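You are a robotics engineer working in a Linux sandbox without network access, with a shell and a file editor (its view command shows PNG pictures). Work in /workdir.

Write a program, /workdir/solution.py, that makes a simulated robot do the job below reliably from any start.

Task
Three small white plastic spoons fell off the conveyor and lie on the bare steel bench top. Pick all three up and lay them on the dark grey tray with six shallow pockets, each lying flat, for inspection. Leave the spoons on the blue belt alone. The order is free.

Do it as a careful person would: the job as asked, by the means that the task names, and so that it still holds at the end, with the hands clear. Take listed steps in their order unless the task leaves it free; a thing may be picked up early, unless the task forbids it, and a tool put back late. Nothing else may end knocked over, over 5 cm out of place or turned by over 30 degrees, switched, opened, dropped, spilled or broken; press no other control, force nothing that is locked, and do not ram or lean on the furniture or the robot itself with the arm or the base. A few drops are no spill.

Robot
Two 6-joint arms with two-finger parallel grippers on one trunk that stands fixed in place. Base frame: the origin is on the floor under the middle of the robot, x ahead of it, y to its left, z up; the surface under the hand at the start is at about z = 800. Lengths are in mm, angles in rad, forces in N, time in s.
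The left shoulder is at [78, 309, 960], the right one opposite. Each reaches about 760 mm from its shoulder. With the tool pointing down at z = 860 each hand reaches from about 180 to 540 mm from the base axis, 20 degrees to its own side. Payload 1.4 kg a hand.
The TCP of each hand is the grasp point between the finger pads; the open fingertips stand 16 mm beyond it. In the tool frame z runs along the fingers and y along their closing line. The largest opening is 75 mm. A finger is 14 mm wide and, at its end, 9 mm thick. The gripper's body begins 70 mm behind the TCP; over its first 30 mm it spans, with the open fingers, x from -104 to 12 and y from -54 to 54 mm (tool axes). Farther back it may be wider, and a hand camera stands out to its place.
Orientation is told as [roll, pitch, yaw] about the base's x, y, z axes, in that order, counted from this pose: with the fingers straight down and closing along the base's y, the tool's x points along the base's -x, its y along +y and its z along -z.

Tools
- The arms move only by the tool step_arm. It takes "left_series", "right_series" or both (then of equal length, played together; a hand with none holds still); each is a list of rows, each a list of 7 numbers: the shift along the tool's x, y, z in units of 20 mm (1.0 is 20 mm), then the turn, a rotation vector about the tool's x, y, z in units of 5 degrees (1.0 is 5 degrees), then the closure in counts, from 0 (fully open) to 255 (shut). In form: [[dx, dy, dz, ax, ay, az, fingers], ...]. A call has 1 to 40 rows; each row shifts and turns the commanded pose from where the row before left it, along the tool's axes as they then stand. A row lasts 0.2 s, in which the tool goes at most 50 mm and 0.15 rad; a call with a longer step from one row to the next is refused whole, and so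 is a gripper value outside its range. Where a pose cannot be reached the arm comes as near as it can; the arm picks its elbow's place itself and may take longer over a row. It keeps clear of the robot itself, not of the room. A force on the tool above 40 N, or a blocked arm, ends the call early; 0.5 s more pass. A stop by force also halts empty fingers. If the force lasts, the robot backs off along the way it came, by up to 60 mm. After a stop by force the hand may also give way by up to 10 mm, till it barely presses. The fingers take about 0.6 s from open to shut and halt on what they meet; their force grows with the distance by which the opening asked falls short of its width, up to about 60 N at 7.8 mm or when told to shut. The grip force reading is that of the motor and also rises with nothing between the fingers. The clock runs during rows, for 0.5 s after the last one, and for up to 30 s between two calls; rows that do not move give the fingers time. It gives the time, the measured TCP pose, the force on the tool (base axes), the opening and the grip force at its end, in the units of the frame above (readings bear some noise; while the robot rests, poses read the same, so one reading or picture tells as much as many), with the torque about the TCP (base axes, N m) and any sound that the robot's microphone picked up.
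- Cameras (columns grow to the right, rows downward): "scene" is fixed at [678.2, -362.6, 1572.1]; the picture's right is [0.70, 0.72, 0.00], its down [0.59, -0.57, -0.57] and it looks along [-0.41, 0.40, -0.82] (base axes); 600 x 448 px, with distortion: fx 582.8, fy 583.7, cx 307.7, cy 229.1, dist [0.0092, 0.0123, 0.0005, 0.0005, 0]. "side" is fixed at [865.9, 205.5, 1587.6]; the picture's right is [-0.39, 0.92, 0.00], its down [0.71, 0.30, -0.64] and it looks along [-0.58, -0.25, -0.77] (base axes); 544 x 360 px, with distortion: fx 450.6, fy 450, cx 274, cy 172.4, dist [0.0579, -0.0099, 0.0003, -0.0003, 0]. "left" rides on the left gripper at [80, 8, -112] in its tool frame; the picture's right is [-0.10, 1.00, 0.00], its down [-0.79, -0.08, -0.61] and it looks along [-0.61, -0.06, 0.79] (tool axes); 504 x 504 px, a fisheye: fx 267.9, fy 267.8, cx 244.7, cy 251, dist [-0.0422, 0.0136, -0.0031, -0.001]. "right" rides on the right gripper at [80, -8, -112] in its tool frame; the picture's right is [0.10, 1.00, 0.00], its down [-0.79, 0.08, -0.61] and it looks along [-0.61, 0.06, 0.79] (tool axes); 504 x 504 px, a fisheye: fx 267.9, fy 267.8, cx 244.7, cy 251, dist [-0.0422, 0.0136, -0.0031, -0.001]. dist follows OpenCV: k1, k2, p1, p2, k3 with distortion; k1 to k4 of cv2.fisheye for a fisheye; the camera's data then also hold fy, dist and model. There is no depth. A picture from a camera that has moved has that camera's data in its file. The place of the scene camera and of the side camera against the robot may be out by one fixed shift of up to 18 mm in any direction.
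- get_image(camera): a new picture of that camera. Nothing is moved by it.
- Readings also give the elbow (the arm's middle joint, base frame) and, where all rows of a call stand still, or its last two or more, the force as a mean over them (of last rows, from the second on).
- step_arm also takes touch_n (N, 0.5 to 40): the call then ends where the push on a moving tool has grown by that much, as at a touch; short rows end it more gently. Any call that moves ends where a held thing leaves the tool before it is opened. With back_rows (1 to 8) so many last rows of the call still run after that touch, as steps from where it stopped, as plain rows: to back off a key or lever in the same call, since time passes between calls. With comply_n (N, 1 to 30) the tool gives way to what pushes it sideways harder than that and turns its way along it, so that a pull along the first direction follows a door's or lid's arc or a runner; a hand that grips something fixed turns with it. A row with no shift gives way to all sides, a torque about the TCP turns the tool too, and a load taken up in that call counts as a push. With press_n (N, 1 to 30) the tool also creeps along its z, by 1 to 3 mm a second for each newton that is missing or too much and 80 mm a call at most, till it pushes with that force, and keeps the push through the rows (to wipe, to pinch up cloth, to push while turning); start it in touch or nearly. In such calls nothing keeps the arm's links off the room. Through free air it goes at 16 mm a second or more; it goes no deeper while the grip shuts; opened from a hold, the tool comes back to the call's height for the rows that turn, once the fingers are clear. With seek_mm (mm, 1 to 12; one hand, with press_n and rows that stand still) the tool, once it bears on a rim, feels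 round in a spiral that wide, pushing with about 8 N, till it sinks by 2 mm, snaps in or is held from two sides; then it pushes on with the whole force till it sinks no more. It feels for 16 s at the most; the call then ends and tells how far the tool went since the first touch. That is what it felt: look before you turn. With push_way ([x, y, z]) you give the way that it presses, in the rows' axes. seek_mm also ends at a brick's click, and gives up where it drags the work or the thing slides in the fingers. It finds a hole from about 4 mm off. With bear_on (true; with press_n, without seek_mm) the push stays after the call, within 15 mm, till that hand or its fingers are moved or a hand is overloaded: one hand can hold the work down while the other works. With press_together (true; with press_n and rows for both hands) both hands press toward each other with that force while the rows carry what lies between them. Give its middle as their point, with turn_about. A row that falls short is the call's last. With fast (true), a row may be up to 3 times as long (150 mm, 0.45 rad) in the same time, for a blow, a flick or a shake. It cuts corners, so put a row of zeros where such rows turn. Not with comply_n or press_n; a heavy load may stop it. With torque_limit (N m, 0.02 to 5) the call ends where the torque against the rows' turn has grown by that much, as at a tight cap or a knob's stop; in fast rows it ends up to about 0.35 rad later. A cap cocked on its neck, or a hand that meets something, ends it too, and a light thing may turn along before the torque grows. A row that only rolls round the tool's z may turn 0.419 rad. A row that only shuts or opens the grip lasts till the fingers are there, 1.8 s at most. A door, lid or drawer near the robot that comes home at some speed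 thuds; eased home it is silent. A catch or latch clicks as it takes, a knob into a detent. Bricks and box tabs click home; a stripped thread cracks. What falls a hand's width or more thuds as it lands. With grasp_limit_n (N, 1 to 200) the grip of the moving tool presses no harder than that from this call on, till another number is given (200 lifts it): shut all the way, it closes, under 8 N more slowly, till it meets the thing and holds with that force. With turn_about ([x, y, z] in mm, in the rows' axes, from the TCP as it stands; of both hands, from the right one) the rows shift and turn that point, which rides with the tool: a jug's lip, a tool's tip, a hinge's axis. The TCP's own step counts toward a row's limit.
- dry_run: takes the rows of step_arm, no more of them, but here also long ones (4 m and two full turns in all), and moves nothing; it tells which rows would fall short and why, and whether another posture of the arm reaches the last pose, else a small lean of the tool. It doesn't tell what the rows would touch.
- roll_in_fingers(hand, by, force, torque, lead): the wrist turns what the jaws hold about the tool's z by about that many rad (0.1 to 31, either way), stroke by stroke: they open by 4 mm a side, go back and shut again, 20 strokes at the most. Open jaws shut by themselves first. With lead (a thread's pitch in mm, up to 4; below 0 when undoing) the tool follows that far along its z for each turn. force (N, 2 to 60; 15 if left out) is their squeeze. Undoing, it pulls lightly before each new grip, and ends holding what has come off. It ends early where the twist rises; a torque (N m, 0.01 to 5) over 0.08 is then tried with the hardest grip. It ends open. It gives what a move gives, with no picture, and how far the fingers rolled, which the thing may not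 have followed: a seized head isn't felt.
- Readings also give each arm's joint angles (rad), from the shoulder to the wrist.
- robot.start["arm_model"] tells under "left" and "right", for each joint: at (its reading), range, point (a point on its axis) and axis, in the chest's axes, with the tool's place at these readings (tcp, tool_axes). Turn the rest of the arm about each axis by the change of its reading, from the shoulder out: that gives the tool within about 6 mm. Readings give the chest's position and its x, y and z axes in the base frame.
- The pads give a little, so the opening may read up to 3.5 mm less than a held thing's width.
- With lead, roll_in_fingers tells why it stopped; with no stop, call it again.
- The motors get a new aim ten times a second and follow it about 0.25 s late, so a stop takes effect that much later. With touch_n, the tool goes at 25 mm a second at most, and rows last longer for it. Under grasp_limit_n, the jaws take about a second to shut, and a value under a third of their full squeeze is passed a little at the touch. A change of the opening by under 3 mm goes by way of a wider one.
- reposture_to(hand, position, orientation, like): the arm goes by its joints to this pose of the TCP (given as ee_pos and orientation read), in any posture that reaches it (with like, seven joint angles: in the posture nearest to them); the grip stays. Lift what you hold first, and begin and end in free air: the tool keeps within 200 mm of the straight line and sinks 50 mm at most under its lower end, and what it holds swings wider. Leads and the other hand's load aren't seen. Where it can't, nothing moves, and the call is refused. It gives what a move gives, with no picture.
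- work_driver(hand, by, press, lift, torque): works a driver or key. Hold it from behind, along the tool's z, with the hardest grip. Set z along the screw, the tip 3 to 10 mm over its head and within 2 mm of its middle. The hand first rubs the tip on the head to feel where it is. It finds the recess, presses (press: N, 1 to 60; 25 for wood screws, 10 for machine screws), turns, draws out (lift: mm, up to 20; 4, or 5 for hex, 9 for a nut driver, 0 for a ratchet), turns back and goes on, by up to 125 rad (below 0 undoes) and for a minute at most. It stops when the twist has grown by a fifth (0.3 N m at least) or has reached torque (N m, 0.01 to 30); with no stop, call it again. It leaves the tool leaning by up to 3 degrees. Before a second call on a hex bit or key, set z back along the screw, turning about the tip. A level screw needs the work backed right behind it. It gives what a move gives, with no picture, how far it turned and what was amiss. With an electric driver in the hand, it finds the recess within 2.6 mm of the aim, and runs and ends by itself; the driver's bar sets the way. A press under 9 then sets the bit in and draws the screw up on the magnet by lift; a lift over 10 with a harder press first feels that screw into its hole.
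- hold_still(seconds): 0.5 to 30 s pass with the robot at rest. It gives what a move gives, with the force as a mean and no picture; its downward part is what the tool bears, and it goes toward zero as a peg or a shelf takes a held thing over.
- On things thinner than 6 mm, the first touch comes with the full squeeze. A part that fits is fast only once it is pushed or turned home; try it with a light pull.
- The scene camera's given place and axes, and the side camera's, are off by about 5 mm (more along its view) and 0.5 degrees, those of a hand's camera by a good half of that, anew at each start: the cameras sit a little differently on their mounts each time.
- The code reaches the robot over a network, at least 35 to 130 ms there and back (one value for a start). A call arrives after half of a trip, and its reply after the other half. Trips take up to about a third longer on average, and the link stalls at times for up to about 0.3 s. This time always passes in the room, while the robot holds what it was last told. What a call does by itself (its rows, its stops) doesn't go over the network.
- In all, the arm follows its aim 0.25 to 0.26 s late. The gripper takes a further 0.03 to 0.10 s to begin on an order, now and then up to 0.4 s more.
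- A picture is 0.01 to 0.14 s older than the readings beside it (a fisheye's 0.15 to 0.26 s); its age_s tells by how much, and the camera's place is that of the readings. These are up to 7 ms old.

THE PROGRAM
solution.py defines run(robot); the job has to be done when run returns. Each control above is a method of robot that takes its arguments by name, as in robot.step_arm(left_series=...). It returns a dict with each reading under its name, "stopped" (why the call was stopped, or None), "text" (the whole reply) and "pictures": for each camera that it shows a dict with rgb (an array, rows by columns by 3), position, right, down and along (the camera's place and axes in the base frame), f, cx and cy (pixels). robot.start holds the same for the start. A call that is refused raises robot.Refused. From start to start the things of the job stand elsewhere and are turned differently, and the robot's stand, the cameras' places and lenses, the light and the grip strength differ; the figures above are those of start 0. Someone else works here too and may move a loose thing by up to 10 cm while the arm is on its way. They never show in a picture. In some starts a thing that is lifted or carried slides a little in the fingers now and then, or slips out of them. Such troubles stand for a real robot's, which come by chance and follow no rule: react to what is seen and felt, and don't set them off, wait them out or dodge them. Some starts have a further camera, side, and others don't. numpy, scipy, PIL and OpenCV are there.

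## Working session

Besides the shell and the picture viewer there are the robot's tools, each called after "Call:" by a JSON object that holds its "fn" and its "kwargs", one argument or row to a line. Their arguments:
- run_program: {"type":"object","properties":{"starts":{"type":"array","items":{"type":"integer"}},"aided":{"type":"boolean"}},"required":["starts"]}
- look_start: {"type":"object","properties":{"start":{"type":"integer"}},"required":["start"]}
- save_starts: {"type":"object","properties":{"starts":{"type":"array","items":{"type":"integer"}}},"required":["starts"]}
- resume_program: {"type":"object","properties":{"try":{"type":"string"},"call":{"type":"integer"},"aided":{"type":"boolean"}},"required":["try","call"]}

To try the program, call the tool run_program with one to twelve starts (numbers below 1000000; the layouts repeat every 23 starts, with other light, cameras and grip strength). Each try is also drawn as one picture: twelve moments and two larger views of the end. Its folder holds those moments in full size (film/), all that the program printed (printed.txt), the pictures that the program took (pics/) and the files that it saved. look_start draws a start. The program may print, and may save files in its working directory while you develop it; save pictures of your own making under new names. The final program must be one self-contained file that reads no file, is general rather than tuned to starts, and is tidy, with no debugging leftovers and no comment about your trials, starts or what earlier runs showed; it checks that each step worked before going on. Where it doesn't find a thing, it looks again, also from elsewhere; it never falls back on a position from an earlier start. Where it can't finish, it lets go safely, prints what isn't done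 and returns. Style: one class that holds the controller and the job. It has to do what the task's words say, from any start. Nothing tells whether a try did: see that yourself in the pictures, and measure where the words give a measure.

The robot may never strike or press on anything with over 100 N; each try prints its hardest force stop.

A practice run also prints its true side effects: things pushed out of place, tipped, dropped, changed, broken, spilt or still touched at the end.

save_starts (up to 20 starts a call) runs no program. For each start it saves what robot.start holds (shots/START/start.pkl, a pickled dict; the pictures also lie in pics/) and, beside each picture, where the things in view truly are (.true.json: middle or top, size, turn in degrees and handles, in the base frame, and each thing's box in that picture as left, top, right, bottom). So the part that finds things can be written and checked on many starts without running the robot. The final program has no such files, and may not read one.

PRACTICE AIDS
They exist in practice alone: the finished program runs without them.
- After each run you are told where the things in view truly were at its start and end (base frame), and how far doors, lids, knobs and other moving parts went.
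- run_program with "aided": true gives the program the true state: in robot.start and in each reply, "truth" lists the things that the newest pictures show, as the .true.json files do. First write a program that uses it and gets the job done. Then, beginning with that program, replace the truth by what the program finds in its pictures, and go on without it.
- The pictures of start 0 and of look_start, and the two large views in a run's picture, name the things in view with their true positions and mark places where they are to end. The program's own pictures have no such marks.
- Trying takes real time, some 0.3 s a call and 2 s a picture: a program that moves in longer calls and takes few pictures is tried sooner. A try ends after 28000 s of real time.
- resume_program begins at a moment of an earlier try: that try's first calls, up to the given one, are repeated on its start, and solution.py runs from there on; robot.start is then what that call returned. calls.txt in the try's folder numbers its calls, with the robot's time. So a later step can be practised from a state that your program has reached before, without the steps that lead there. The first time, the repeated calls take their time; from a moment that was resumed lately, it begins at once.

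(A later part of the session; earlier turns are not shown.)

```bash
cd /workdir; ls; cat build.sh; wc -l src/*; cat src/a_head.py
```

```text
build.sh
cupdata.pkl
cups.py
dev.py
drv.npy
e1.py
e10.py
e2.py
e3.py
e4.py
e5.py
e6.py
e7.py
e8.py
e9.py
ed.py
ends.py
exp2.py
exp_base.py
fits.pkl
geo.py
good_023.py
harness_drag.py
harness_drop.py
harness_drop2.py
harness_drop3.py
harness_far.py
harness_flip.py
harness_flip3.py
harness_pull.py
harness_slide.py
kin.py
layouts.txt
lib0.py
mkresume.py
mkset.py
mkset2.py
pics
r35.pkl
r35_old.pkl
rec.pkl
runs
seg.pkl
shots
show.py
solution.py
sq.py
src
src_v1
src_v2
src_v3
src_v4
src_v5
src_v6
src_v7
start0
t1.py
t10.py
t11.py
t12.py
t13.py
t14.py
t15.py
t2.py
t20.py
t21.py
t22.py
t23.py
t24.py
t25.py
t26.py
t27.py
t28.py
t29.py
t3.py
t30.py
t31.py
t32.py
t33.py
t34.py
t35.py
t36.py
t37.py
t38.py
t39.py
t4.py
t40.py
t41.py
t42.py
t43.py
t44.py
t45.py
t46.py
t47.py
t48.py
t49.py
t5.py
t50.py
t51.py
t52.py
t53.py
t54.py
t55.py
t56.py
t57.py
t58.py
t59.py
t6.py
t60.py
t61.py
t62.py
t63.py
t64.py
t65.py
t66.py
t67.py
t68.py
t69.py
t7.py
t70.py
t71.py
t72.py
t73.py
t74.py
t75.py
t8.py
t9.py
things.pkl
tr.sh
tr2.sh
tr3.sh
tr4.sh
trayfit.py
trayhist.py
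tt.py
v
wrist.pkl
#!/bin/bash
cd /workdir
if [ "$1" = final ]; then cat src/[a-d]_*.py > solution.py; else cat src/[a-d]_*.py src/z_dev.py > solution.py; fi
python -c "import ast;ast.parse(open('solution.py').read())" && wc -l solution.py
  417 src/a_head.py
  121 src/b_tray.py
  107 src/c_spoon.py
  686 src/d_job.py
   75 src/z_dev.py
 1406 total
"""Pick the three fallen spoons off the bench and lay each in a pocket of the sample tray.

Lengths are in mm and angles in rad.  A pose is a 4 x 4 matrix.
"""
import itertools
import math
from types import SimpleNamespace

import cv2
import numpy as np
from scipy.ndimage import map_coordinates, maximum_filter, uniform_filter1d
from scipy.spatial.transform import Rotation

HANDS = ("left", "right")
SIDE = {"left": 1.0, "right": -1.0}
OTHER = {"left": "right", "right": "left"}
SPOONS = 3

BENCH_Z = 800.0
SEARCH_AREA = ((150.0, 690.0), (-460.0, 460.0))   # x and y range of the bench within reach
MIDDLE = (370.0, 440.0)    # x range that is well clear of both the bench's edge and the conveyor

PLATE_EDGES = (860.0, 927.0)     # heights of the plate across the conveyor's end
PLATE_SLOT = 370.0               # width of the dark slot under it
# Blocks that go back from a front: its x, the y of its middle, half its width and its top.
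CONVEYOR_BLOCKS = np.array([(0, 0, 200, 927), (-42, 0, 68, 841)], float)     # the plate, and the handle before it
UNSEEN_CONVEYOR = np.array([(550, 0, 1000, 930)], float)                     # all the room that it could take up
EDGE_TO_PLATE = 339.0      # the bench's near edge lies this far before the plate
CUP_RADIUS, CUP_TOP = 42.0, 856.0
CLEARANCE = 25.0           # kept from the conveyor and the cups wherever there is a choice
LEAST_CLEARANCE = 1.0

TRAY_SIZE = (152.2, 124.3)
TRAY_HEIGHT = 11.0
TRAY_Z = BENCH_Z + TRAY_HEIGHT
POCKET_SIZE = (64.5, 31.6)
POCKETS = np.array([(36.2 * i, 38.85 * j) for i in (-1, 1) for j in (-1, 0, 1)])
TRAY_OUTLINE = np.array([(i * TRAY_SIZE[0] / 2, j * TRAY_SIZE[1] / 2, 0) for i in (-1, 1) for j in (-1, 0, 1)])
TRAY_SPREAD = np.array([30, 30, 15, 0.08, 0.08, 0.2])     # how far the tray may lie from a guess

BOWL = (21.0, 13.0)        # half length and half width of a spoon's bowl
STUB = 10.0                # how far the handle's stub stands out from the bowl
SPOON_OUTLINE = np.array([(21, 0, 0)] + [(x, side * y, 0) for x, y in ((0, 13), (15, 9), (-15, 9), (-31, 4))
                                         for side in (-1, 1)], float)
SPOON_PARTS = np.array([(0, 0, 0), (-26, 0, 0)], float)     # the middle of the bowl and of the stub
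RIM_HEIGHT = 5.5           # height of the bowl's rim over what the spoon lies on

TIP = 16.0                 # the fingertips stand this far beyond the TCP
# A finger as the hand camera sees it, y counted from its pad: straight edges (from, to, outward) and hulls.
FINGER_EDGES = (
    ((-9.2, 0, 10), (-33, 1, -16), (0, -1, 0)), ((6.2, 3.4, 11), (6.2, 6.6, -7), (0, 1, 0)),
    ((6.4, 8.2, -14), (6.5, 18.1, -38), (0, 1, 0)), ((5.9, 1.7, 15.5), (5.9, 2.7, 15.5), (1, 0, 0)),
)
FINGER_HULLS = (
    ((8, -1, 17), (8, 4, 17), (-5, -1, 15), (10, 10, -17), (-22, -1, -20), (10, -1, -17)),
    ((10, 10, -17), (0, 32, -45), (10, 27, -68), (10, -1, -68), (-60, -1, -55), (-22, -1, -20)),
)
# The outermost points of a finger, and of the gripper's body with its camera.
FINGER_POINTS = np.array([(-9, 4, 16), (-33, 4, -16), (-48, 4, -38), (-60, 4, -55),
                          (8, 4, 16), (6, 9, -16), (6, 19, -38)], float)
BODY_POINTS = np.array([(x, 54, z) for x in (-104, -75, -46, -17, 12) for z in (-70, -100)] + [(100, 25, -112)], float)
TOOL_DOWN = np.diag([-1.0, 1.0, -1.0])
STILL = [0.0] * 6          # a row that does not move
FINGER_HALF_WIDTH = 7.0
FULL_OPENING = 75.0
OPENING = 40.0             # leaves room round a spoon, and keeps the fingers off its neighbours
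STEER_OPENING = 18.0       # sets one fingertip on each half of a spoon
SLIDE_OPENING = 8.0        # sets both on its bowl
GRIP_FORCE = 12.0
GUARD_FORCE = 24.0         # ends a descent; the joints' friction alone can read nearly as much
SLIDE_FORCE = 2.0
PINCH_FORCE = 10.0         # keeps the fingertips down on the bench while they shut
BUMP_TORQUE = 0.8          # N m; more than the fingertips can cause, so the gripper's body has met something

# How far each joint's aim must lead it before it moves; the shoulder (second) sticks the most.
FRICTION = np.array([0.003, 0.011, 0.006, 0.003, 0.004, 0.004])
SWING, SHOULDER, ELBOW, WRIST_ROLL = 0, 1, 2, 5
EASY_ELBOW = (1.0, 2.5)    # outside these angles an arm moves less well,
STRAIGHT_ELBOW = 0.65      # and under this it is about a centimetre from full stretch
POSE_WEIGHTS = np.array([1, 1, 1, 25, 25, 40])     # what a mm and a rad of pose error count
# How far the joints' true angles and the arm's true place may lie from the readings.
ARM_ERRORS = np.array([0.015, 0.02, 0.02, 0.05, 0.04, 0.05, 5, 5, 5])

# Heights of the fingertips over the surface that they work on.
TRAVEL_HEIGHT = 80.0
LOOK_HEIGHT = 55.0
CARRY_HEIGHT = 35.0
AIM_HEIGHT = 15.0
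RELEASE_HEIGHT = 6.0
RELEASE_TOLERANCE = np.array([2.5, 1.3, 1.6, 0.07])     # along the pocket, across it, in height and in yaw
SEATED_TURN = 0.33         # turned by more against its pocket, a spoon rides on the ribs
TRAY_MARGIN = 5.0          # a bowl whose middle is nearer than this to the tray's edge lies on the tray,
BY_TRAY = 26.0             # and nearer than this it may touch it

PARK = (250.0, 330.0, 990.0)
SURVEY_POINTS = ((320, 260), (480, 220), (480, 50), (320, 60))    # y counts toward the hand's own side
SURVEY_TURNS = (0.0, 0.7, -0.7, 1.3)
LEANS = np.radians([0, 7, 14, 20, 25, 30])
# Ways to grip: where along the spoon, the fingers' turn against it, the width that they then hold, and what that
# way costs in a plan.
BOWL_GRIPS = ((0, 0, 26, 0), (0, 0.35, 26, 2), (0, -0.35, 26, 2))
STUB_GRIPS = ((-23, 0, 12.5, 0),)
# Ways to stand on a spoon and slide it: the hand's lean, its turn against the spoon, and where along the spoon.
SLIDE_STANCES = list(itertools.product(np.radians((0, 14, 25, 31, 36, 42)), np.radians(range(0, 360, 15)), (0, -12)))
STEER_STANCES = list(itertools.product(np.radians((0, 7, 14)), np.radians((90, -90)), (-STUB / 2,)))
LEAN_COST = 3.0            # for each rad
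STUB_LEAN_COST = 16.0      # leaning fingers hardly hold a stub
RELAY_COST = 3.5
TRACK_SCORE = 0.25         # bare steel scores less than this; a known spoon, seen aslant in glare, scores more
SPOON_SCORE = 0.30         # the least score at which a new find may be a spoon
CLOSE_SCORE = 0.35         # the least that a spoon scores from straight above
SURE_SCORE = 0.42          # clutter stays under this
ROUNDS = 30
NUDGES = 6
NUDGE_LENGTH = 22.0        # a spoon that is slid on or beside the tray can drag it along,
MOST_DRAG = 44.0           # which may add up to this at the most


# ---------------------------------------------------------------- geometry

def pose(rotation=np.eye(3), position=(0, 0, 0)):
    matrix = np.eye(4)
    matrix[:3, :3], matrix[:3, 3] = rotation, position
    return matrix


def turn(vector):
    return cv2.Rodrigues(np.asarray(vector, float))[0]


def turn_vector(rotation):
    return Rotation.from_matrix(rotation).as_rotvec()


def nudge(x):
    """The pose of a small motion: three shifts, then a rotation vector."""
    return pose(turn(x[3:6]), x[:3])


def flat_pose(x, y, z, yaw):
    return pose(turn((0, 0, yaw)), (x, y, z))


def apply(matrix, points):
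    return np.asarray(points, float) @ matrix[:3, :3].T + matrix[:3, 3]


def inverse(matrix):
    return pose(matrix[:3, :3].T, -matrix[:3, :3].T @ matrix[:3, 3])


def heading(matrix):
    """Yaw of a pose, taken from its y axis, which stays level when a tool leans."""
    return math.atan2(-matrix[0, 1], matrix[1, 1])


def wrap(angle, period=2 * math.pi):
    return (angle + period / 2) % period - period / 2


def difference(a, b):
    """The shift and the rotation vector, in base axes, that take pose b to pose a."""
    return np.r_[a[:3, 3] - b[:3, 3], turn_vector(a[:3, :3] @ b[:3, :3].T)]


def raised(matrix, height):
    return pose(position=(0, 0, height)) @ matrix


def gap(a, b):
    """Level distance between two poses."""
    return float(np.linalg.norm(a[:2, 3] - b[:2, 3]))


def within(area, place):
    return all(low < at < high for (low, high), at in zip(area, place[:2, 3]))


def off_middle(place):
    return max(MIDDLE[0] - place[0, 3], place[0, 3] - MIDDLE[1], 0)


def nearer_hand(place):
    return "left" if place[1, 3] > 0 else "right"


def arm_chain(start, hand):
    """The moving joints of an arm, in the base frame."""
    model = start["arm_model"][hand]
    chest = pose(np.array(start["chest axes"]).T, start["chest position"])
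    axes = np.array(model["axis"], float) @ chest[:3, :3].T
    used = np.linalg.norm(axes, axis=1) > 0.5
    return SimpleNamespace(
        used=used, at=np.array(model["at"])[used], limits=np.array(model["range"])[used],
        points=apply(chest, model["point"])[used],
        axes=axes[used] / np.linalg.norm(axes[used], axis=1, keepdims=True),
        tool=chest @ pose(np.array(model["tool_axes"]).T, model["tcp"]))


def forward(chain, joints):
    """Tool pose and Jacobian at these joint angles."""
    link, points, axes = np.eye(4), [], []
    for point, axis, angle in zip(chain.points, chain.axes, joints - chain.at):
        points.append(apply(link, point))
        axes.append(link[:3, :3] @ axis)
        rotation = turn(axis * angle)
        link = link @ pose(rotation, point - rotation @ point)
    tool = link @ chain.tool
    return tool, np.hstack([np.cross(axes, tool[:3, 3] - np.array(points)), axes]).T


def solve_arm(chain, tool):
    """Joint angles, elbow up, that bring the tool as near to a pose as they can, and the miss that is left."""
    def bearing(point):
        return math.atan2(point[1] - chain.points[0, 1], point[0] - chain.points[0, 0])

    swing = (bearing(tool[:3, 3]) - bearing(chain.points[3])) * chain.axes[0, 2]
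    roll = wrap(heading(tool) - bearing(tool[:3, 3])) * chain.axes[WRIST_ROLL, 2]
    joints = np.array([chain.at[0] + swing, 0.7, 2.0, 0.7, math.pi / 2, np.clip(roll, -2, 2)])
    weights = np.array([1, 1, 1, 200, 200, 200])
    for _ in range(25):
        reached, slope = forward(chain, joints)
        miss, slope = difference(tool, reached) * weights, slope * weights[:, None]
        if np.linalg.norm(miss) < 0.1:
            break
        change = np.linalg.solve(slope.T @ slope + 30 * np.eye(6), slope.T @ miss)
        joints = np.clip(joints + change * min(1, 0.4 / abs(change).max()), *chain.limits.T)
    return joints, float(np.linalg.norm(miss))


def path_between(first, last, pace):
    """Tool poses, at most pace mm apart, on the straight way from one to another."""
    yaws = heading(first), heading(last)
    start, end = (turn((0, 0, -yaw)) @ matrix[:3, :3] for yaw, matrix in zip(yaws, (first, last)))
    tilt, shift = turn_vector(start.T @ end), last[:3, 3] - first[:3, 3]
    count = math.ceil(max(np.linalg.norm(shift) / pace, (abs(yaws[1] - yaws[0]) + np.linalg.norm(tilt)) / 0.13, 1))
    return [pose(turn((0, 0, np.interp(s, (0, 1), yaws))) @ start @ turn(s * tilt), first[:3, 3] + s * shift)
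            for s in np.linspace(0, 1, count + 1)]


def rows_along(path):
    """The rows, without the closure, that follow a path."""
    steps = [inverse(before) @ after for before, after in zip(path, path[1:])]
    return [np.r_[step[:3, 3] / 20, np.degrees(turn_vector(step[:3, :3])) / 5].tolist() for step in steps]


def tool_over(place, lean, height=0.0):
    """The tool whose pads straddle a bowl at this place, leaning along it, its tips height over the support."""
    lowest = TIP * math.cos(lean) + FINGER_HALF_WIDTH * math.sin(lean)
    back = (lowest - RIM_HEIGHT) * math.tan(lean) - 4 * math.sin(lean)
    return place @ pose(turn((0, -lean, 0)) @ TOOL_DOWN, (-back, 0, lowest - RIM_HEIGHT + height))


def tool_for(grip, height):
    return tool_over(grip.spoon.pose @ grip.offset, grip.lean, height)


def footprint(place, opening):
    """The corners of the fingertips of a hand that stands at a place."""
    return [place @ pose(position=(x, side * (opening / 2 + y), 0))
            for x, y, side in itertools.product((-8, 8), (0, 9), (-1, 1))]


def clearance(blocks, points):
    """How far the nearest of some points lies outside the blocks; below zero if inside."""
    x, y, z = np.reshape(points, (-1, 3, 1)).transpose(1, 0, 2)
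    front, middle, half_width, top = blocks.T
    return np.max([front - x, abs(y - middle) - half_width, z - top], axis=0).min(initial=math.inf)


def hand_clearance(blocks, tool):
    half = np.vstack([FINGER_POINTS + (0, OPENING / 2, 0), BODY_POINTS])
    return clearance(blocks, apply(tool, [half * (1, share, 1) for share in (-1, -0.5, 0, 0.5, 1)]))


# ---------------------------------------------------------------- cameras

def make_view(picture):
    axes = np.array([picture["right"], picture["down"], picture["along"]], float).T
    grey = cv2.cvtColor(np.ascontiguousarray(picture["rgb"]), cv2.COLOR_RGB2GRAY).astype(np.float32)
    view = SimpleNamespace(
        rgb=picture["rgb"], grey=grey, pose=pose(Rotation.from_matrix(axes).as_matrix(), picture["position"]),
        focal=np.array([picture["f"], picture.get("fy", picture["f"])], float),
        centre=np.array([picture["cx"], picture["cy"]], float),
        dist=np.array(picture.get("dist", np.zeros(5)), float),
        fisheye=picture.get("model") == "fisheye",
        clear=np.zeros(grey.shape, np.uint8))
    view.clear[3:-3, 3:-3] = 1
    if view.fisheye:
        rows, columns = np.indices(grey.shape)
        view.clear[np.hypot(columns - view.centre[0], rows - view.centre[1]) > view.focal[0]] = 0
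    return view


def pixels(view, points, frame=None):
    """Where points appear; frame takes them to the camera's axes (default: base points)."""
    x, y, z = np.moveaxis(apply(inverse(view.pose) if frame is None else frame, points), -1, 0)
    k = view.dist
    if view.fisheye:
        radius = np.hypot(x, y) + 1e-9
        angle = np.arctan2(radius, z)
        a2 = np.minimum(angle, 1.3) ** 2
        scale = angle * (1 + a2 * (k[0] + a2 * (k[1] + a2 * (k[2] + a2 * k[3])))) / radius
        u, v = x * scale, y * scale
    else:
        x, y = x / np.maximum(z, 1.0), y / np.maximum(z, 1.0)
        r2 = np.minimum(x * x + y * y, 1.0)
        scale = 1 + r2 * (k[0] + r2 * (k[1] + r2 * k[4]))
        u = x * scale + 2 * k[2] * x * y + k[3] * (r2 + 2 * x * x)
        v = y * scale + 2 * k[3] * x * y + k[2] * (r2 + 2 * y * y)
    return np.stack([u, v], -1) * view.focal + view.centre


def sample(image, uv, order=1):
    return map_coordinates(image, [uv[..., 1], uv[..., 0]], order=order)


def in_sight(view, points):
    return bool(sample(view.clear, pixels(view, points), 0).all())


def hide_gripper(view, tool_in_camera, opening):
    """Mark the part of a hand camera's picture that its own gripper covers."""
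    hidden = np.zeros_like(view.clear)
    for side in (-1, 1):
        for hull in FINGER_HULLS:
            corners = (np.array(hull, float) + (0, opening / 2, 0)) * (1, side, 1)
            outline = cv2.convexHull(np.round(pixels(view, corners, tool_in_camera)).astype(np.int32))
            cv2.fillConvexPoly(hidden, outline, 1)
    hidden[int(pixels(view, (10, 0, -58), tool_in_camera)[1]):] = 1
    view.clear[cv2.dilate(hidden, np.ones((9, 9), np.uint8)) > 0] = 0


def top_view(view, area, plane, step):
    """The picture laid flat on a plane: brightness, validity, and the x and y of its cells."""
    xs, ys = (np.arange(low, high, step) for low, high in area)
    x, y = np.meshgrid(xs, ys)
    uv = pixels(view, apply(plane, np.stack([x, y, np.zeros_like(x)], -1))).astype(np.float32)
    grey = cv2.remap(view.grey, uv, None, cv2.INTER_CUBIC, borderMode=cv2.BORDER_REPLICATE)
    clear = cv2.remap(view.clear, uv, None, cv2.INTER_NEAREST)
    return np.maximum(grey, 0), clear.astype(np.float32), xs, ys


def stencil_grid(radius, step, yaw):
    """Coordinates along and across yaw for the cells of a square stencil."""
    ticks = np.arange(-round(radius / step), round(radius / step) + 1) * step
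    x, y = np.meshgrid(ticks, ticks)
    return x * math.cos(yaw) + y * math.sin(yaw), y * math.cos(yaw) - x * math.sin(yaw)


def correlate(image, stencil):
    return cv2.filter2D(image, -1, stencil.astype(np.float32), borderType=cv2.BORDER_CONSTANT)


def peaks(scores, yaws, xs, ys, z, spacing, least, most):
    """The poses at the best local maxima of a stack of score maps, one for each yaw."""
    best = scores.max(0)
    cells = np.argwhere((best == maximum_filter(best, int(spacing / (xs[1] - xs[0])))) & (best > least))
    cells = sorted(map(tuple, cells), key=lambda cell: -best[cell])[:most]
    return [flat_pose(xs[j], ys[i], z, yaws[scores[:, i, j].argmax()]) for i, j in cells]


def edge_marks(start, end, outward, spacing):
    """Marks along a straight edge of a model; each is a point, the edge's direction and its outward normal."""
    length = math.dist(start, end)
    points = np.linspace(start, end, int(length / spacing) + 1)
    return np.array([(point, np.subtract(end, start) / length, outward) for point in points])


def find_edges(view, image, frame, marks, signs, reach):
    """Search across edge marks for the steepest rise (sign 1) or fall (-1) along their normals."""
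    points, tangents, normals = marks.transpose(1, 0, 2)
    uv = pixels(view, points, frame)
    along = pixels(view, points + tangents, frame) - uv
    along /= np.linalg.norm(along, axis=1, keepdims=True) + 1e-9
    across = along[:, ::-1] * (1, -1)
    across *= np.sign(np.sum((pixels(view, points + normals, frame) - uv) * across, 1, keepdims=True))
    offsets = np.arange(-reach - 1, reach + 1.01, 0.5)
    line = uv[:, None] + offsets[:, None] * across[:, None]
    profile = np.mean([sample(image, line + shift * along[:, None]) for shift in (-1, 0, 1)], 0)
    slope = (profile[:, 4:] - profile[:, :-4]) * np.reshape(signs, (-1, 1))
    index = np.clip(slope.argmax(1), 1, slope.shape[1] - 2)
    before, peak, after = (slope[np.arange(len(index)), index + i] for i in (-1, 0, 1))
    fine = 0.25 * (before - after) / np.minimum(before - 2 * peak + after, -1e-6)
    offset = offsets[2:-2][index] + np.clip(fine, -0.5, 0.5)
    return SimpleNamespace(
        points=points, uv=uv + offset[:, None] * across, across=across, profile=profile,
        strength=np.where((peak >= before) & (peak >= after), peak, 0.0),
        seen=sample(view.clear, line, 0).all(1))


def fit_edges(view, frame, edges, use, prior_frame, spread, tolerance):
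    """Move a model, tied to prior_frame by spread, onto found edges; gives its frame and the misses."""
    def misses(x):
        uv = pixels(view, edges.points[use], prior_frame @ nudge(x * spread))
        return np.sum((uv - edges.uv[use]) * edges.across[use], 1)

    moved = inverse(prior_frame) @ frame
    x = np.r_[moved[:3, 3], turn_vector(moved[:3, :3])] / spread
    for _ in range(5):
        miss = misses(x)
        slope = np.stack([(misses(x + 1e-3 * e) - miss) / 1e-3 for e in np.eye(6)], 1)
        weighted = slope.T / (1 + (miss / tolerance) ** 2) / tolerance ** 2 / 4
        x = x - np.linalg.solve(weighted @ slope + np.eye(6), weighted @ miss + x)
    return prior_frame @ nudge(x * spread), misses(x)


def fit_fingers(view, tool_in_camera, opening):
    """The tool's pose in the camera's axes, fitted to the fingers' outline; None if that is unclear."""
    marks = np.vstack([edge_marks(*edge, 3) for edge in FINGER_EDGES])
    marks[:, 0, 1] += opening / 2
    marks, frame = np.vstack([marks, marks * (1, -1, 1)]), tool_in_camera
    spread = np.array([4, 4, 4, 0.004, 0.004, 0.004])
    for reach in (12, 6, 3, 2):
        edges = find_edges(view, view.grey / view.grey.mean(), frame, marks, 1, reach)
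        frame, misses = fit_edges(view, frame, edges, edges.strength > 0.12, tool_in_camera, spread, reach / 5)
    return frame if np.sum(abs(misses) < 0.6) > 0.7 * len(marks) else None
```

```bash
cd /workdir; cat src/d_job.py | head -480
```

```text
# ---------------------------------------------------------------- the job

class SpoonJob:
    """Finds the tray and the spoons with the hand cameras, and moves the spoons one at a time."""

    def __init__(self, robot):
        self.robot, self.reading = robot, robot.start
        self.arms = {hand: SimpleNamespace(
            chain=arm_chain(robot.start, hand),
            errors=np.zeros(9),       # six joint offsets and a shift, learnt from views of the tray
            mount=np.eye(4),          # the camera's true place on the hand against its given one,
            shifts=[],                # and the single measurements of it
            direction=np.zeros(6),    # the way each joint moved last
            opening=OPENING, span=2 * BOWL[1], parked=False) for hand in HANDS}
        self.sightings = []           # views in which the tray was measured
        self.conveyor = UNSEEN_CONVEYOR
        self.cups = np.zeros((0, 4))
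        self.tray = None              # pose of the middle of the tray's top
        self.loose = []               # spoons on the bench
        self.lost = []                # those that a close look has missed
        self.laid = []                # spoons on the tray
        self.checked = False          # whether that list tells how the tray stands now
        self.bumps = 0
        self.nudges = 0
        self.drag = 0.0               # how far the nudges have moved the tray

    # ------------------------------------------------------------ where the hands are

    def joints(self, hand):
        return np.array(self.reading[f"{hand}_joint angles"])[self.arms[hand].chain.used]

    def read_pose(self, hand):
        rotation = Rotation.from_euler("xyz", self.reading[f"{hand}_orientation"]).as_matrix()
        return pose(rotation @ TOOL_DOWN, self.reading[f"{hand}_ee_pos"])

    def correction(self, hand, joints):
        """Takes a pose as it is read at these joint angles to where it truly is."""
        chain, errors = self.arms[hand].chain, self.arms[hand].errors
        return pose(position=errors[6:]) @ forward(chain, joints + errors[:6])[0] @ inverse(forward(chain, joints)[0])

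    def tool(self, hand):
        return self.correction(hand, self.joints(hand)) @ self.read_pose(hand)

    def joints_for(self, hand, tool):
        """The joint readings at which the tool truly has this pose, and whether it is in easy reach."""
        arm = self.arms[hand]
        joints, miss = solve_arm(arm.chain, pose(position=-arm.errors[6:]) @ tool)
        joints = joints - arm.errors[:6]
        spare = np.minimum(joints - arm.chain.limits[:, 0], arm.chain.limits[:, 1] - joints)
        return joints, miss < 1 and spare.min() > 0.1 and spare[ELBOW] > 0.18 and joints[ELBOW] > STRAIGHT_ELBOW

    def width(self, hand):
        return self.reading[f"{hand}_grip_width"]

    def holding(self, hand):
        arm = self.arms[hand]
        return arm.opening == 0 and -5 < self.width(hand) - arm.span < 3

    def bumped(self, hand):
        """Whether the last move ran into something with more than the fingertips."""
        hard_stop = any(word in (self.reading["stopped"] or "") for word in ("its limit", "blocked"))
        return hard_stop or np.linalg.norm(self.reading[f"{hand}_ft_torque"]) > BUMP_TORQUE

    # ------------------------------------------------------------ moving

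    def play(self, hand, rows, **limits):
        """Play rows with the fingers as they were last told; True unless the call was stopped."""
        closure = round(255 * (1 - self.arms[hand].opening / FULL_OPENING))
        for first in range(0, len(rows), 40):
            series = [row + [closure] for row in rows[first:first + 40]]
            self.reading = self.robot.step_arm(**{f"{hand}_series": series}, **limits)
            self.bumps += self.bumped(hand)
            if self.reading["stopped"] or self.bumped(hand):
                return False
        return True

    def set_fingers(self, hand, opening):
        self.arms[hand].opening = opening
        for _ in range(4):
            before = self.width(hand)
            self.play(hand, [STILL] * 3, grasp_limit_n=GRIP_FORCE)
            if abs(self.width(hand) - opening) < 1.5 or abs(self.width(hand) - before) < 0.5:
                break

    def pinch(self, hand):
        """Shut the fingers while they bear on the bench, so that they cannot ride up over sloping sides."""
        self.play(hand, [STILL] * 6, press_n=PINCH_FORCE)
        self.arms[hand].opening = 0
        self.play(hand, [STILL] * 14, press_n=PINCH_FORCE, grasp_limit_n=GRIP_FORCE)

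    def drive(self, hand, change, pace=30.0, **limits):
        """Change the joint angles along a straight path of the tool, allowing for the joints' friction."""
        arm, joints = self.arms[hand], self.joints(hand)
        direction = np.where(abs(change) > 0.0015, np.sign(change), arm.direction)
        first = forward(arm.chain, joints + FRICTION * arm.direction)[0]
        last = forward(arm.chain, joints + change + FRICTION * direction)[0]
        done = self.play(hand, rows_along(path_between(first, last, pace)), **limits)
        arm.direction, arm.parked = direction * done, False
        return done

    def go(self, hand, tool, pace=30.0, **limits):
        """Move straight to a pose; False if something holds the hand up or it loses its load."""
        for _ in range(6):
            before = self.tool(hand)
            done = self.drive(hand, self.joints_for(hand, tool)[0] - self.joints(hand), pace, **limits)
            if self.bumped(hand):
                return False
            if np.linalg.norm(difference(tool, self.tool(hand))[:3]) < 8:
                return True
            if not done and (not limits or np.linalg.norm(difference(before, self.tool(hand))[:3]) < 2):
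                return False     # a guarded move that still gets on was only stopped by friction
        return False

    def trim(self, hand, error):
        """Take out a small pose error without the shoulder, which sticks too much for that."""
        slope = forward(self.arms[hand].chain, self.joints(hand))[1] * POSE_WEIGHTS[:, None]
        slope[:, SHOULDER] = 0
        change = np.linalg.solve(slope.T @ slope + 20 * np.eye(6), slope.T @ (error * POSE_WEIGHTS))
        return self.drive(hand, change, pace=6.0)

    def settle(self, hand, tool, tolerance):
        """Come down gently to a pose near the work and stand within tolerance of it."""
        if np.linalg.norm(difference(tool, self.tool(hand))[:3]) > 10:
            if not self.go(hand, raised(tool, 6), pace=5.0, touch_n=GUARD_FORCE):
                return False
        for _ in range(6):
            error = difference(tool, self.tool(hand))
            if np.linalg.norm(error[:3] * (1, 1, 0.7)) < tolerance and abs(error[5]) < 0.03:
                break
            if not self.trim(hand, error):
                return False
        return True

    def rise(self, hand, z):
        """Lift the TCP to z, if it is lower.  An arm that this would stretch draws back as well."""
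        tool = self.tool(hand)
        height = z - tool[2, 3]
        if height > 6:
            stretched = self.joints_for(hand, raised(tool, height))[0][ELBOW] < STRAIGHT_ELBOW + 0.1
            self.go(hand, pose(position=(-0.5 * height * stretched, 0, height)) @ tool, pace=15.0)

    def route(self, hand, tool):
        """The stops on the way to a pose, drawn back as far as it takes to get round the conveyor."""
        ends = self.tool(hand), tool
        least = min(CLEARANCE, *(hand_clearance(self.conveyor, end) for end in ends)) - 3
        for limit in np.arange(max(end[0, 3] for end in ends), MIDDLE[1] - 30, -30):
            stops = [pose(position=(min(limit - end[0, 3], 0), 0, 0)) @ end for end in ends]
            if all(hand_clearance(self.conveyor, place) > least for place in path_between(*stops, 15)):
                return [stop for stop, end in zip(stops, ends) if gap(stop, end) > 1] + [tool]
        return [tool]

    def travel(self, hand, tool, height=LOOK_HEIGHT):
        """Go to a pose with the fingertips at least height over the bench, the other hand out of the way."""
        loaded = self.holding(hand)
        self.park(OTHER[hand])
        self.rise(hand, BENCH_Z + TIP + height)
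        return all(self.holding(hand) == loaded and self.go(hand, stop) for stop in self.route(hand, tool))

    def park(self, hand):
        if not self.arms[hand].parked:
            self.rise(hand, BENCH_Z + TIP + TRAVEL_HEIGHT)
            self.go(hand, pose(TOOL_DOWN, np.array(PARK) * (1, SIDE[hand], 1)), pace=40.0)
            self.arms[hand].parked = True

    def touch_down(self, hand, tool):
        """Lower the fingers in short steps till they rest on something; gives how far over the pose that is."""
        heights = []
        for _ in range(20):
            error = difference(tool, self.tool(hand))
            heights.append(-error[2])
            if heights[-1] < -9 or (len(heights) > 2 and heights[-3] - heights[-1] < 0.7):
                break
            error[2] = -max(1.5, min(4.0, heights[-1] - 2))
            self.trim(hand, error)
        self.trim(hand, np.array([0, 0, 0.5, 0, 0, 0]))
        return heights[-1]

    # ------------------------------------------------------------ looking

    def look(self, hand):
        """A picture from a hand at rest.  The first ones also tell where the camera sits against the fingers."""
        for _ in range(6):
            before = self.read_pose(hand)
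            self.reading = self.robot.hold_still(seconds=0.5)
            if np.linalg.norm(difference(before, self.read_pose(hand)) * POSE_WEIGHTS) < 0.6:
                break
        arm, view = self.arms[hand], make_view(self.robot.get_image(camera=hand)["pictures"][hand])
        view.hand, view.joints, view.given = hand, self.joints(hand), view.pose
        tool = inverse(view.given) @ self.read_pose(hand)
        if len(arm.shifts) < 7 and arm.opening == OPENING:
            fitted = fit_fingers(view, tool, self.width(hand))
            if fitted is not None:
                arm.shifts.append((tool - fitted)[:3, 3])
                arm.mount = pose(position=np.median(arm.shifts, 0))
        hide_gripper(view, inverse(arm.mount) @ tool, self.width(hand))
        return self.located(view)

    def located(self, view):
        view.pose = self.correction(view.hand, view.joints) @ view.given @ self.arms[view.hand].mount
        return view

    def measure_tray(self, view, search=True):
        """Fit the tray where it was, or else wherever it is in the view, and learn from it."""
        fit = self.tray is not None and fit_tray(view, self.tray)
        if not fit and search:
            fit = find_tray(view, SEARCH_AREA)
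        if not fit:
            return False
        view.tray = fit
        if fit.quality > 0.8 and fit.edges > 100:
            self.sightings.append(view)
            self.calibrate()
        seen = self.located(view).pose @ fit.frame
        yaw = heading(seen)
        if self.tray is not None:
            yaw = heading(self.tray) + wrap(yaw - heading(self.tray), math.pi)
        self.tray = flat_pose(*seen[:3, 3], yaw)
        return True

    def calibrate(self):
        """Find the arms' errors from the tray being level, of known height, and mostly where it was before."""
        spread = np.tile(ARM_ERRORS, 2)
        for outlier in (30, 15, 8, 4, 3, 3):
            errors = np.concatenate([self.arms[hand].errors for hand in HANDS])
            terms, earlier = [], []
            for view in self.sightings:
                arm, column = self.arms[view.hand], 9 * HANDS.index(view.hand)
                tool, jacobian = forward(arm.chain, view.joints + arm.errors[:6])
                tray = self.located(view).pose @ view.tray.frame
                slope = np.zeros((6, 18))
                slope[:, column:column + 6] = jacobian
                slope[:3, column:column + 6] += np.cross(jacobian[3:].T, tray[:3, 3] - tool[:3, 3]).T
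                slope[:3, column + 6:column + 9] = np.eye(3)
                state = np.r_[tray[:3, 3] - (0, 0, TRAY_Z), -tray[1, 2], tray[0, 2], heading(tray)]
                far = max(np.linalg.norm(view.tray.frame[:3, 3]) / 220, 1)
                noise = np.array([1.5, 1.5, far, 0.006, 0.006, 0.01]) * far
                terms.append((state[2:5] / noise[2:5], slope[2:5] / noise[2:5, None]))
                for other_state, other_slope, other_noise in earlier[-3:]:
                    change, both = state - other_state, 1.5 * np.hypot(noise, other_noise)
                    change[5] = wrap(change[5], math.pi)
                    terms.append(((change / both)[[0, 1, 5]], ((slope - other_slope) / both[:, None])[[0, 1, 5]]))
                earlier.append((state, slope, noise))
            normal, gradient = np.diag(spread ** -2), errors / spread ** 2
            for miss, slope in terms:
                weight = 1 / (1 + miss @ miss / outlier ** 2) ** 2
                normal, gradient = normal + weight * slope.T @ slope, gradient + weight * slope.T @ miss
            for hand, values in zip(HANDS, np.split(errors - np.linalg.solve(normal, gradient), 2)):
                self.arms[hand].errors = values

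    def view_of(self, hand, point, distance, swing=0.0):
        """A picture that shows a point from this distance, clear of the fingers; None if out of reach."""
        base = self.arms[hand].chain.points[0]
        yaw = math.atan2(point[1] - base[1], point[0] - base[0]) + swing * SIDE[hand]
        sight = np.array([80.0, 0, -112]) + distance * np.array([-0.17, 0, 0.985])
        for lean in np.radians([0, 10, 20, 30, 40]):
            rotation = turn((0, 0, yaw)) @ turn((0, -lean, 0)) @ TOOL_DOWN
            tool = pose(rotation, (point[0], point[1], BENCH_Z) - rotation @ sight)
            if self.joints_for(hand, tool)[1] and hand_clearance(self.conveyor, tool) > CLEARANCE:
                self.travel(hand, tool, TRAVEL_HEIGHT)
                return self.look(hand)
        return None

    def note_spoons(self, view, centre, radius):
        """Bring the list of loose spoons up to date round a point."""
        area = [(max(low, at - radius), min(high, at + radius)) for (low, high), at in zip(SEARCH_AREA, centre)]
        expected = [spoon for spoon in self.loose
                    if within(area, spoon.pose) and np.linalg.norm(spoon.pose[:3, 3] - view.pose[:3, 3]) < 240]
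        for spoon in expected:
            if in_sight(view, apply(spoon.pose, SPOON_OUTLINE)):
                spoon.score = 0.0
        for found in find_spoons(view, area, BENCH_Z + RIM_HEIGHT, expected=expected):
            spoon = next((spoon for spoon in self.loose if gap(spoon.pose, found.pose) < 24), None)
            if spoon is None:
                tries = max((lost.tries for lost in self.lost if gap(lost.pose, found.pose) < 10), default=0)
                self.loose.append(SimpleNamespace(tries=tries, **vars(found)))
            elif found.score > spoon.score - 0.05:
                spoon.pose, spoon.flipped, spoon.score = found.pose, found.flipped, max(found.score, spoon.score)
        self.lost += [spoon for spoon in self.loose if spoon.score == 0]
        self.loose = [spoon for spoon in self.loose if spoon.score > 0 and self.on_bench(spoon.pose)]

    def forget(self, spoon):
        self.loose = [other for other in self.loose if other is not spoon]

    def look_round(self, hand, point, distance=280):
        """Search the bench round a point, with this hand or else with the other."""
        view = self.view_of(hand, point, distance) or self.view_of(OTHER[hand], point, distance)
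        if view:
            self.note_spoons(view, point, 0.6 * distance)

    def off_tray(self, place):
        """How far a place lies outside the tray's edge."""
        if self.tray is None:
            return math.inf
        return (abs((inverse(self.tray) @ place)[:2, 3]) - np.array(TRAY_SIZE) / 2).max()

    def on_tray(self, place):
        return self.off_tray(place) < TRAY_MARGIN

    def on_bench(self, place):
        return within(SEARCH_AREA, place) and clearance(self.conveyor[:1], place[:3, 3]) > 0 and not self.on_tray(place)

    def survey(self, swing):
        """Look over the bench and what stands on it with both hands."""
        views, points = [], []
        for hand in HANDS:
            for x, y in SURVEY_POINTS:
                view = self.view_of(hand, (x, y * SIDE[hand]), 270, swing)
                if view:
                    self.measure_tray(view)
                    views.append(view)
                    points.append((x, y * SIDE[hand]))
            for turned in (swing + 0.8, swing - 0.5):
                view = self.tray is not None and self.view_of(hand, self.tray[:2, 3], 230, turned)
                if view:
                    self.measure_tray(view)
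        if views:
            conveyor = find_conveyor([self.located(view) for view in views])
            self.conveyor, self.cups = self.conveyor if conveyor is None else conveyor, find_cups(views)
        for view, point in zip(views, points):
            self.note_spoons(view, point, 190)

    def inspect_tray(self, hand):
        """See what lies on the tray: over which pockets, and whether flat in one.  False without a full view."""
        for looker, swing in ((hand, 0.0), (hand, 0.0), (hand, 0.6), (OTHER[hand], 0.0)):
            view = self.tray is not None and self.view_of(looker, self.tray[:2, 3], 240, swing)
            if view and self.measure_tray(view) and in_sight(view, apply(self.tray, 0.85 * TRAY_OUTLINE)):
                break
        else:
            return False
        self.loose, self.laid = [spoon for spoon in self.loose if self.on_bench(spoon.pose)], []
        area = [(at - 100, at + 100) for at in self.tray[:2, 3]]
        for spoon in find_spoons(view, area, self.tray[2, 3] - 0.5, spacing=16):
            shade = np.median(sample(view.grey, pixels(view, apply(spoon.pose, SPOON_OUTLINE[:3] / 2))))
            pale = shade > (view.tray.dark + view.tray.bright) / 2
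            if pale and spoon.score > CLOSE_SCORE and self.on_tray(spoon.pose):
                outline = apply(inverse(self.tray) @ spoon.pose, SPOON_OUTLINE)
                beyond = (abs(outline[:, None, :2] - POCKETS) - np.array(POCKET_SIZE) / 2).max(2)
                straight = abs(wrap(heading(spoon.pose) - heading(self.tray), math.pi)) < SEATED_TURN
                spoon.pockets, spoon.seated = np.flatnonzero(beyond.min(0) < 0), straight and beyond.max(0).min() < 1.2
                self.laid.append(spoon)
        sure = [spoon for spoon in self.laid if spoon.seated or spoon.score > SURE_SCORE]
        if len(sure) + sum(spoon.score > SURE_SCORE for spoon in self.loose) >= SPOONS:
            self.laid = sure     # a faint find counts only while a spoon is missing
        return True

    # ------------------------------------------------------------ planning

    def pocket(self, index):
        """Pose of the middle of a pocket, at the height of the rim of a spoon that lies on the ribs."""
        return self.tray @ flat_pose(*POCKETS[index], RIM_HEIGHT, 0)

    def free_pockets(self, but=None):
        """The pockets that no spoon, other than the one named, lies in or over."""
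        taken = {index for spoon in self.laid if spoon is not but for index in spoon.pockets}
        return [index for index in range(len(POCKETS)) if index not in taken]

    def strain(self, hand, place, lean):
        """How awkward it is for a hand to work at a place with this lean; infinite if it cannot."""
        tool = tool_over(place, lean)
        clear = hand_clearance(self.conveyor, tool) - 3 * min(self.bumps, 4)
        if clear < LEAST_CLEARANCE:
            return math.inf
        for height in (0, LOOK_HEIGHT):
            joints, reached = self.joints_for(hand, tool_over(place, lean, height))
            if not reached:
                return math.inf
        risk = CLEARANCE - min(CLEARANCE, clear, hand_clearance(self.cups, tool))
        elbow = abs(joints[ELBOW] - np.clip(joints[ELBOW], *EASY_ELBOW))
        across_chest = max(joints[SWING] + joints[SHOULDER] - 1.95, 0)
        return 2 * elbow + 6 * across_chest + 0.15 * joints[WRIST_ROLL] ** 2 + 0.008 * risk ** 2

    def best_pocket(self, hand, lean):
        """The easiest free pocket for a hand, as (strain, pocket, turn of the hand against the tray)."""
        options = []
        for index, turned in itertools.product(self.free_pockets(), (0, math.pi)):
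            hides_tray = POCKETS[index, 0] * math.cos(turned) < 0
            strain = self.strain(hand, self.pocket(index) @ flat_pose(0, 0, 0, turned), lean)
            options.append((strain + 0.15 * hides_tray, index, turned))
        return min(options, default=(math.inf, None, 0))

    def crowded(self, spoon, place):
        """Whether a spoon leans on the tray, or a finger that comes down at this place would land on something."""
        feet = footprint(place, OPENING)
        on_spoon = any(np.linalg.norm((inverse(other.pose) @ foot)[:2, 3] / (BOWL[0] + 6, BOWL[1] + 2)) < 1
                       for other in self.loose if other is not spoon for foot in feet)
        leaning = any(self.off_tray(spoon.pose @ pose(position=point)) < -3 for point in SPOON_OUTLINE)
        return on_spoon or leaning or any(self.off_tray(foot) < 1.5 for foot in feet)

    def grips(self, spoon, pockets):
        """The ways to take a spoon, best first.  One that is taken out of reach of the pockets is relayed."""
        by_stub = spoon.flipped or spoon.tries % 3 == 2     # upside down, a bowl has no side to hold by
        if by_stub and spoon.tries < 3 and off_middle(spoon.pose) > 25:
            return []      # a pinched stub may shoot away, so that is done where there is room all round
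        grips, weight = [], STUB_LEAN_COST if by_stub else LEAN_COST
        relayed = RELAY_COST + min(weight * lean + strain for (_, lean), strain in pockets.items())
        for along, skew, span, extra in STUB_GRIPS if by_stub else BOWL_GRIPS:
            if grips and not spoon.tries and grips[0].cost < extra:
                break
            for hand, turned in itertools.product(HANDS, (skew, skew + math.pi)):
                offset = flat_pose(along, 0, 0, turned)
                if self.crowded(spoon, spoon.pose @ offset):
                    continue
                cost, lean = min((weight * lean + min(pockets[hand, lean], relayed)
                                  + self.strain(hand, spoon.pose @ offset, lean), lean) for lean in LEANS)
                hides_bowl = by_stub and turned == 0
                if cost < math.inf:
                    grips.append(SimpleNamespace(
                        cost=cost + extra + 2 * hides_bowl, spoon=spoon, hand=hand, lean=lean, offset=offset,
                        span=span, by_stub=by_stub, relay=pockets[hand, lean] > relayed))
            grips.sort(key=lambda grip: grip.cost)
        return grips

    def plan(self, spoons):
        """A grip on that one of the spoons which leaves the least choice; None if there is none."""
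        pockets = {(hand, lean): self.best_pocket(hand, lean)[0] for hand in HANDS for lean in LEANS}
        options = (self.grips(spoon, pockets) for spoon in spoons)
        choices = [grips[grips[0].spoon.tries // 2 % len(grips)] for grips in options if grips]
        return max(choices, key=lambda grip: min(grip.cost, 2.5) - 3 * grip.spoon.tries, default=None)

    def room(self, place, spoon):
        """How much bare bench a spoon would have round it at a place."""
        others = [gap(place, other.pose) - BOWL[0] for other in self.loose if other is not spoon]
        return min(others + [self.off_tray(place), clearance(np.vstack([self.conveyor, self.cups]), place[:3, 3])])

    def free_spot(self, grip):
        """A clear place in the middle of the bench, or else where the held spoon came from."""
        for y, x in itertools.product(sorted(range(-200, 201, 40), key=abs), MIDDLE):
            place = flat_pose(x, y, BENCH_Z + RIM_HEIGHT, 0)
            if self.room(place, grip.spoon) > 50 and self.strain(grip.hand, place, grip.lean) < 2:
                return place
        return grip.spoon.pose @ grip.offset

    # ------------------------------------------------------------ picking and laying

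    def find_again(self, hand, spoon, reach):
        """Measure a spoon that lies just under the fingers; False if it is not there."""
        found = match_spoon(self.look(hand), spoon.pose, spoon.flipped, reach, reach / 25)
        if found.score > TRACK_SCORE:
            spoon.pose = found.pose
        return found.score > TRACK_SCORE

    def approach(self, grip):
        """Bring the open hand over a spoon; False if a spoon on the bench no longer lies as it did."""
        hand, spoon, planned, flipped = grip.hand, grip.spoon, grip.spoon.pose, grip.spoon.flipped
        if self.arms[hand].opening != OPENING:
            self.set_fingers(hand, OPENING)
        if not self.travel(hand, tool_for(grip, LOOK_HEIGHT)):
            return False
        if not self.on_tray(planned):
            spoon.score = 0.0      # only this picture counts
            self.note_spoons(self.look(hand), planned[:2, 3], 50)
        seen = spoon.score > CLOSE_SCORE - 0.1 * grip.lean
        same = spoon.flipped == flipped and abs(wrap(heading(spoon.pose) - heading(planned))) < 0.4
        return seen and same and self.strain(hand, spoon.pose @ grip.offset, grip.lean) < math.inf

    def hover(self, grip, height):
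        """Line the open fingers up just over a spoon, going by the pictures; False if that does not work."""
        for _ in range(4):
            if not (self.settle(grip.hand, tool_for(grip, height), 1.5) and self.find_again(grip.hand, grip.spoon, 9)):
                break
            if gap(tool_for(grip, height), self.tool(grip.hand)) < 3.5:
                return True
        return False

    def straddle(self, grip):
        """Set the open fingers down on either side of a spoon."""
        hand, spoon = grip.hand, grip.spoon
        for _ in range(3):
            if not self.hover(grip, AIM_HEIGHT):
                break
            # The touch tells the bench's height better than the joints do.
            spoon.pose = raised(spoon.pose, self.touch_down(hand, tool_for(grip, 0)))
            if abs(spoon.pose[2, 3] - BENCH_Z - RIM_HEIGHT) > 9 or not self.find_again(hand, spoon, 7):
                break
            if gap(tool_for(grip, 0), self.tool(hand)) < 3.5:
                return True
        return False
```

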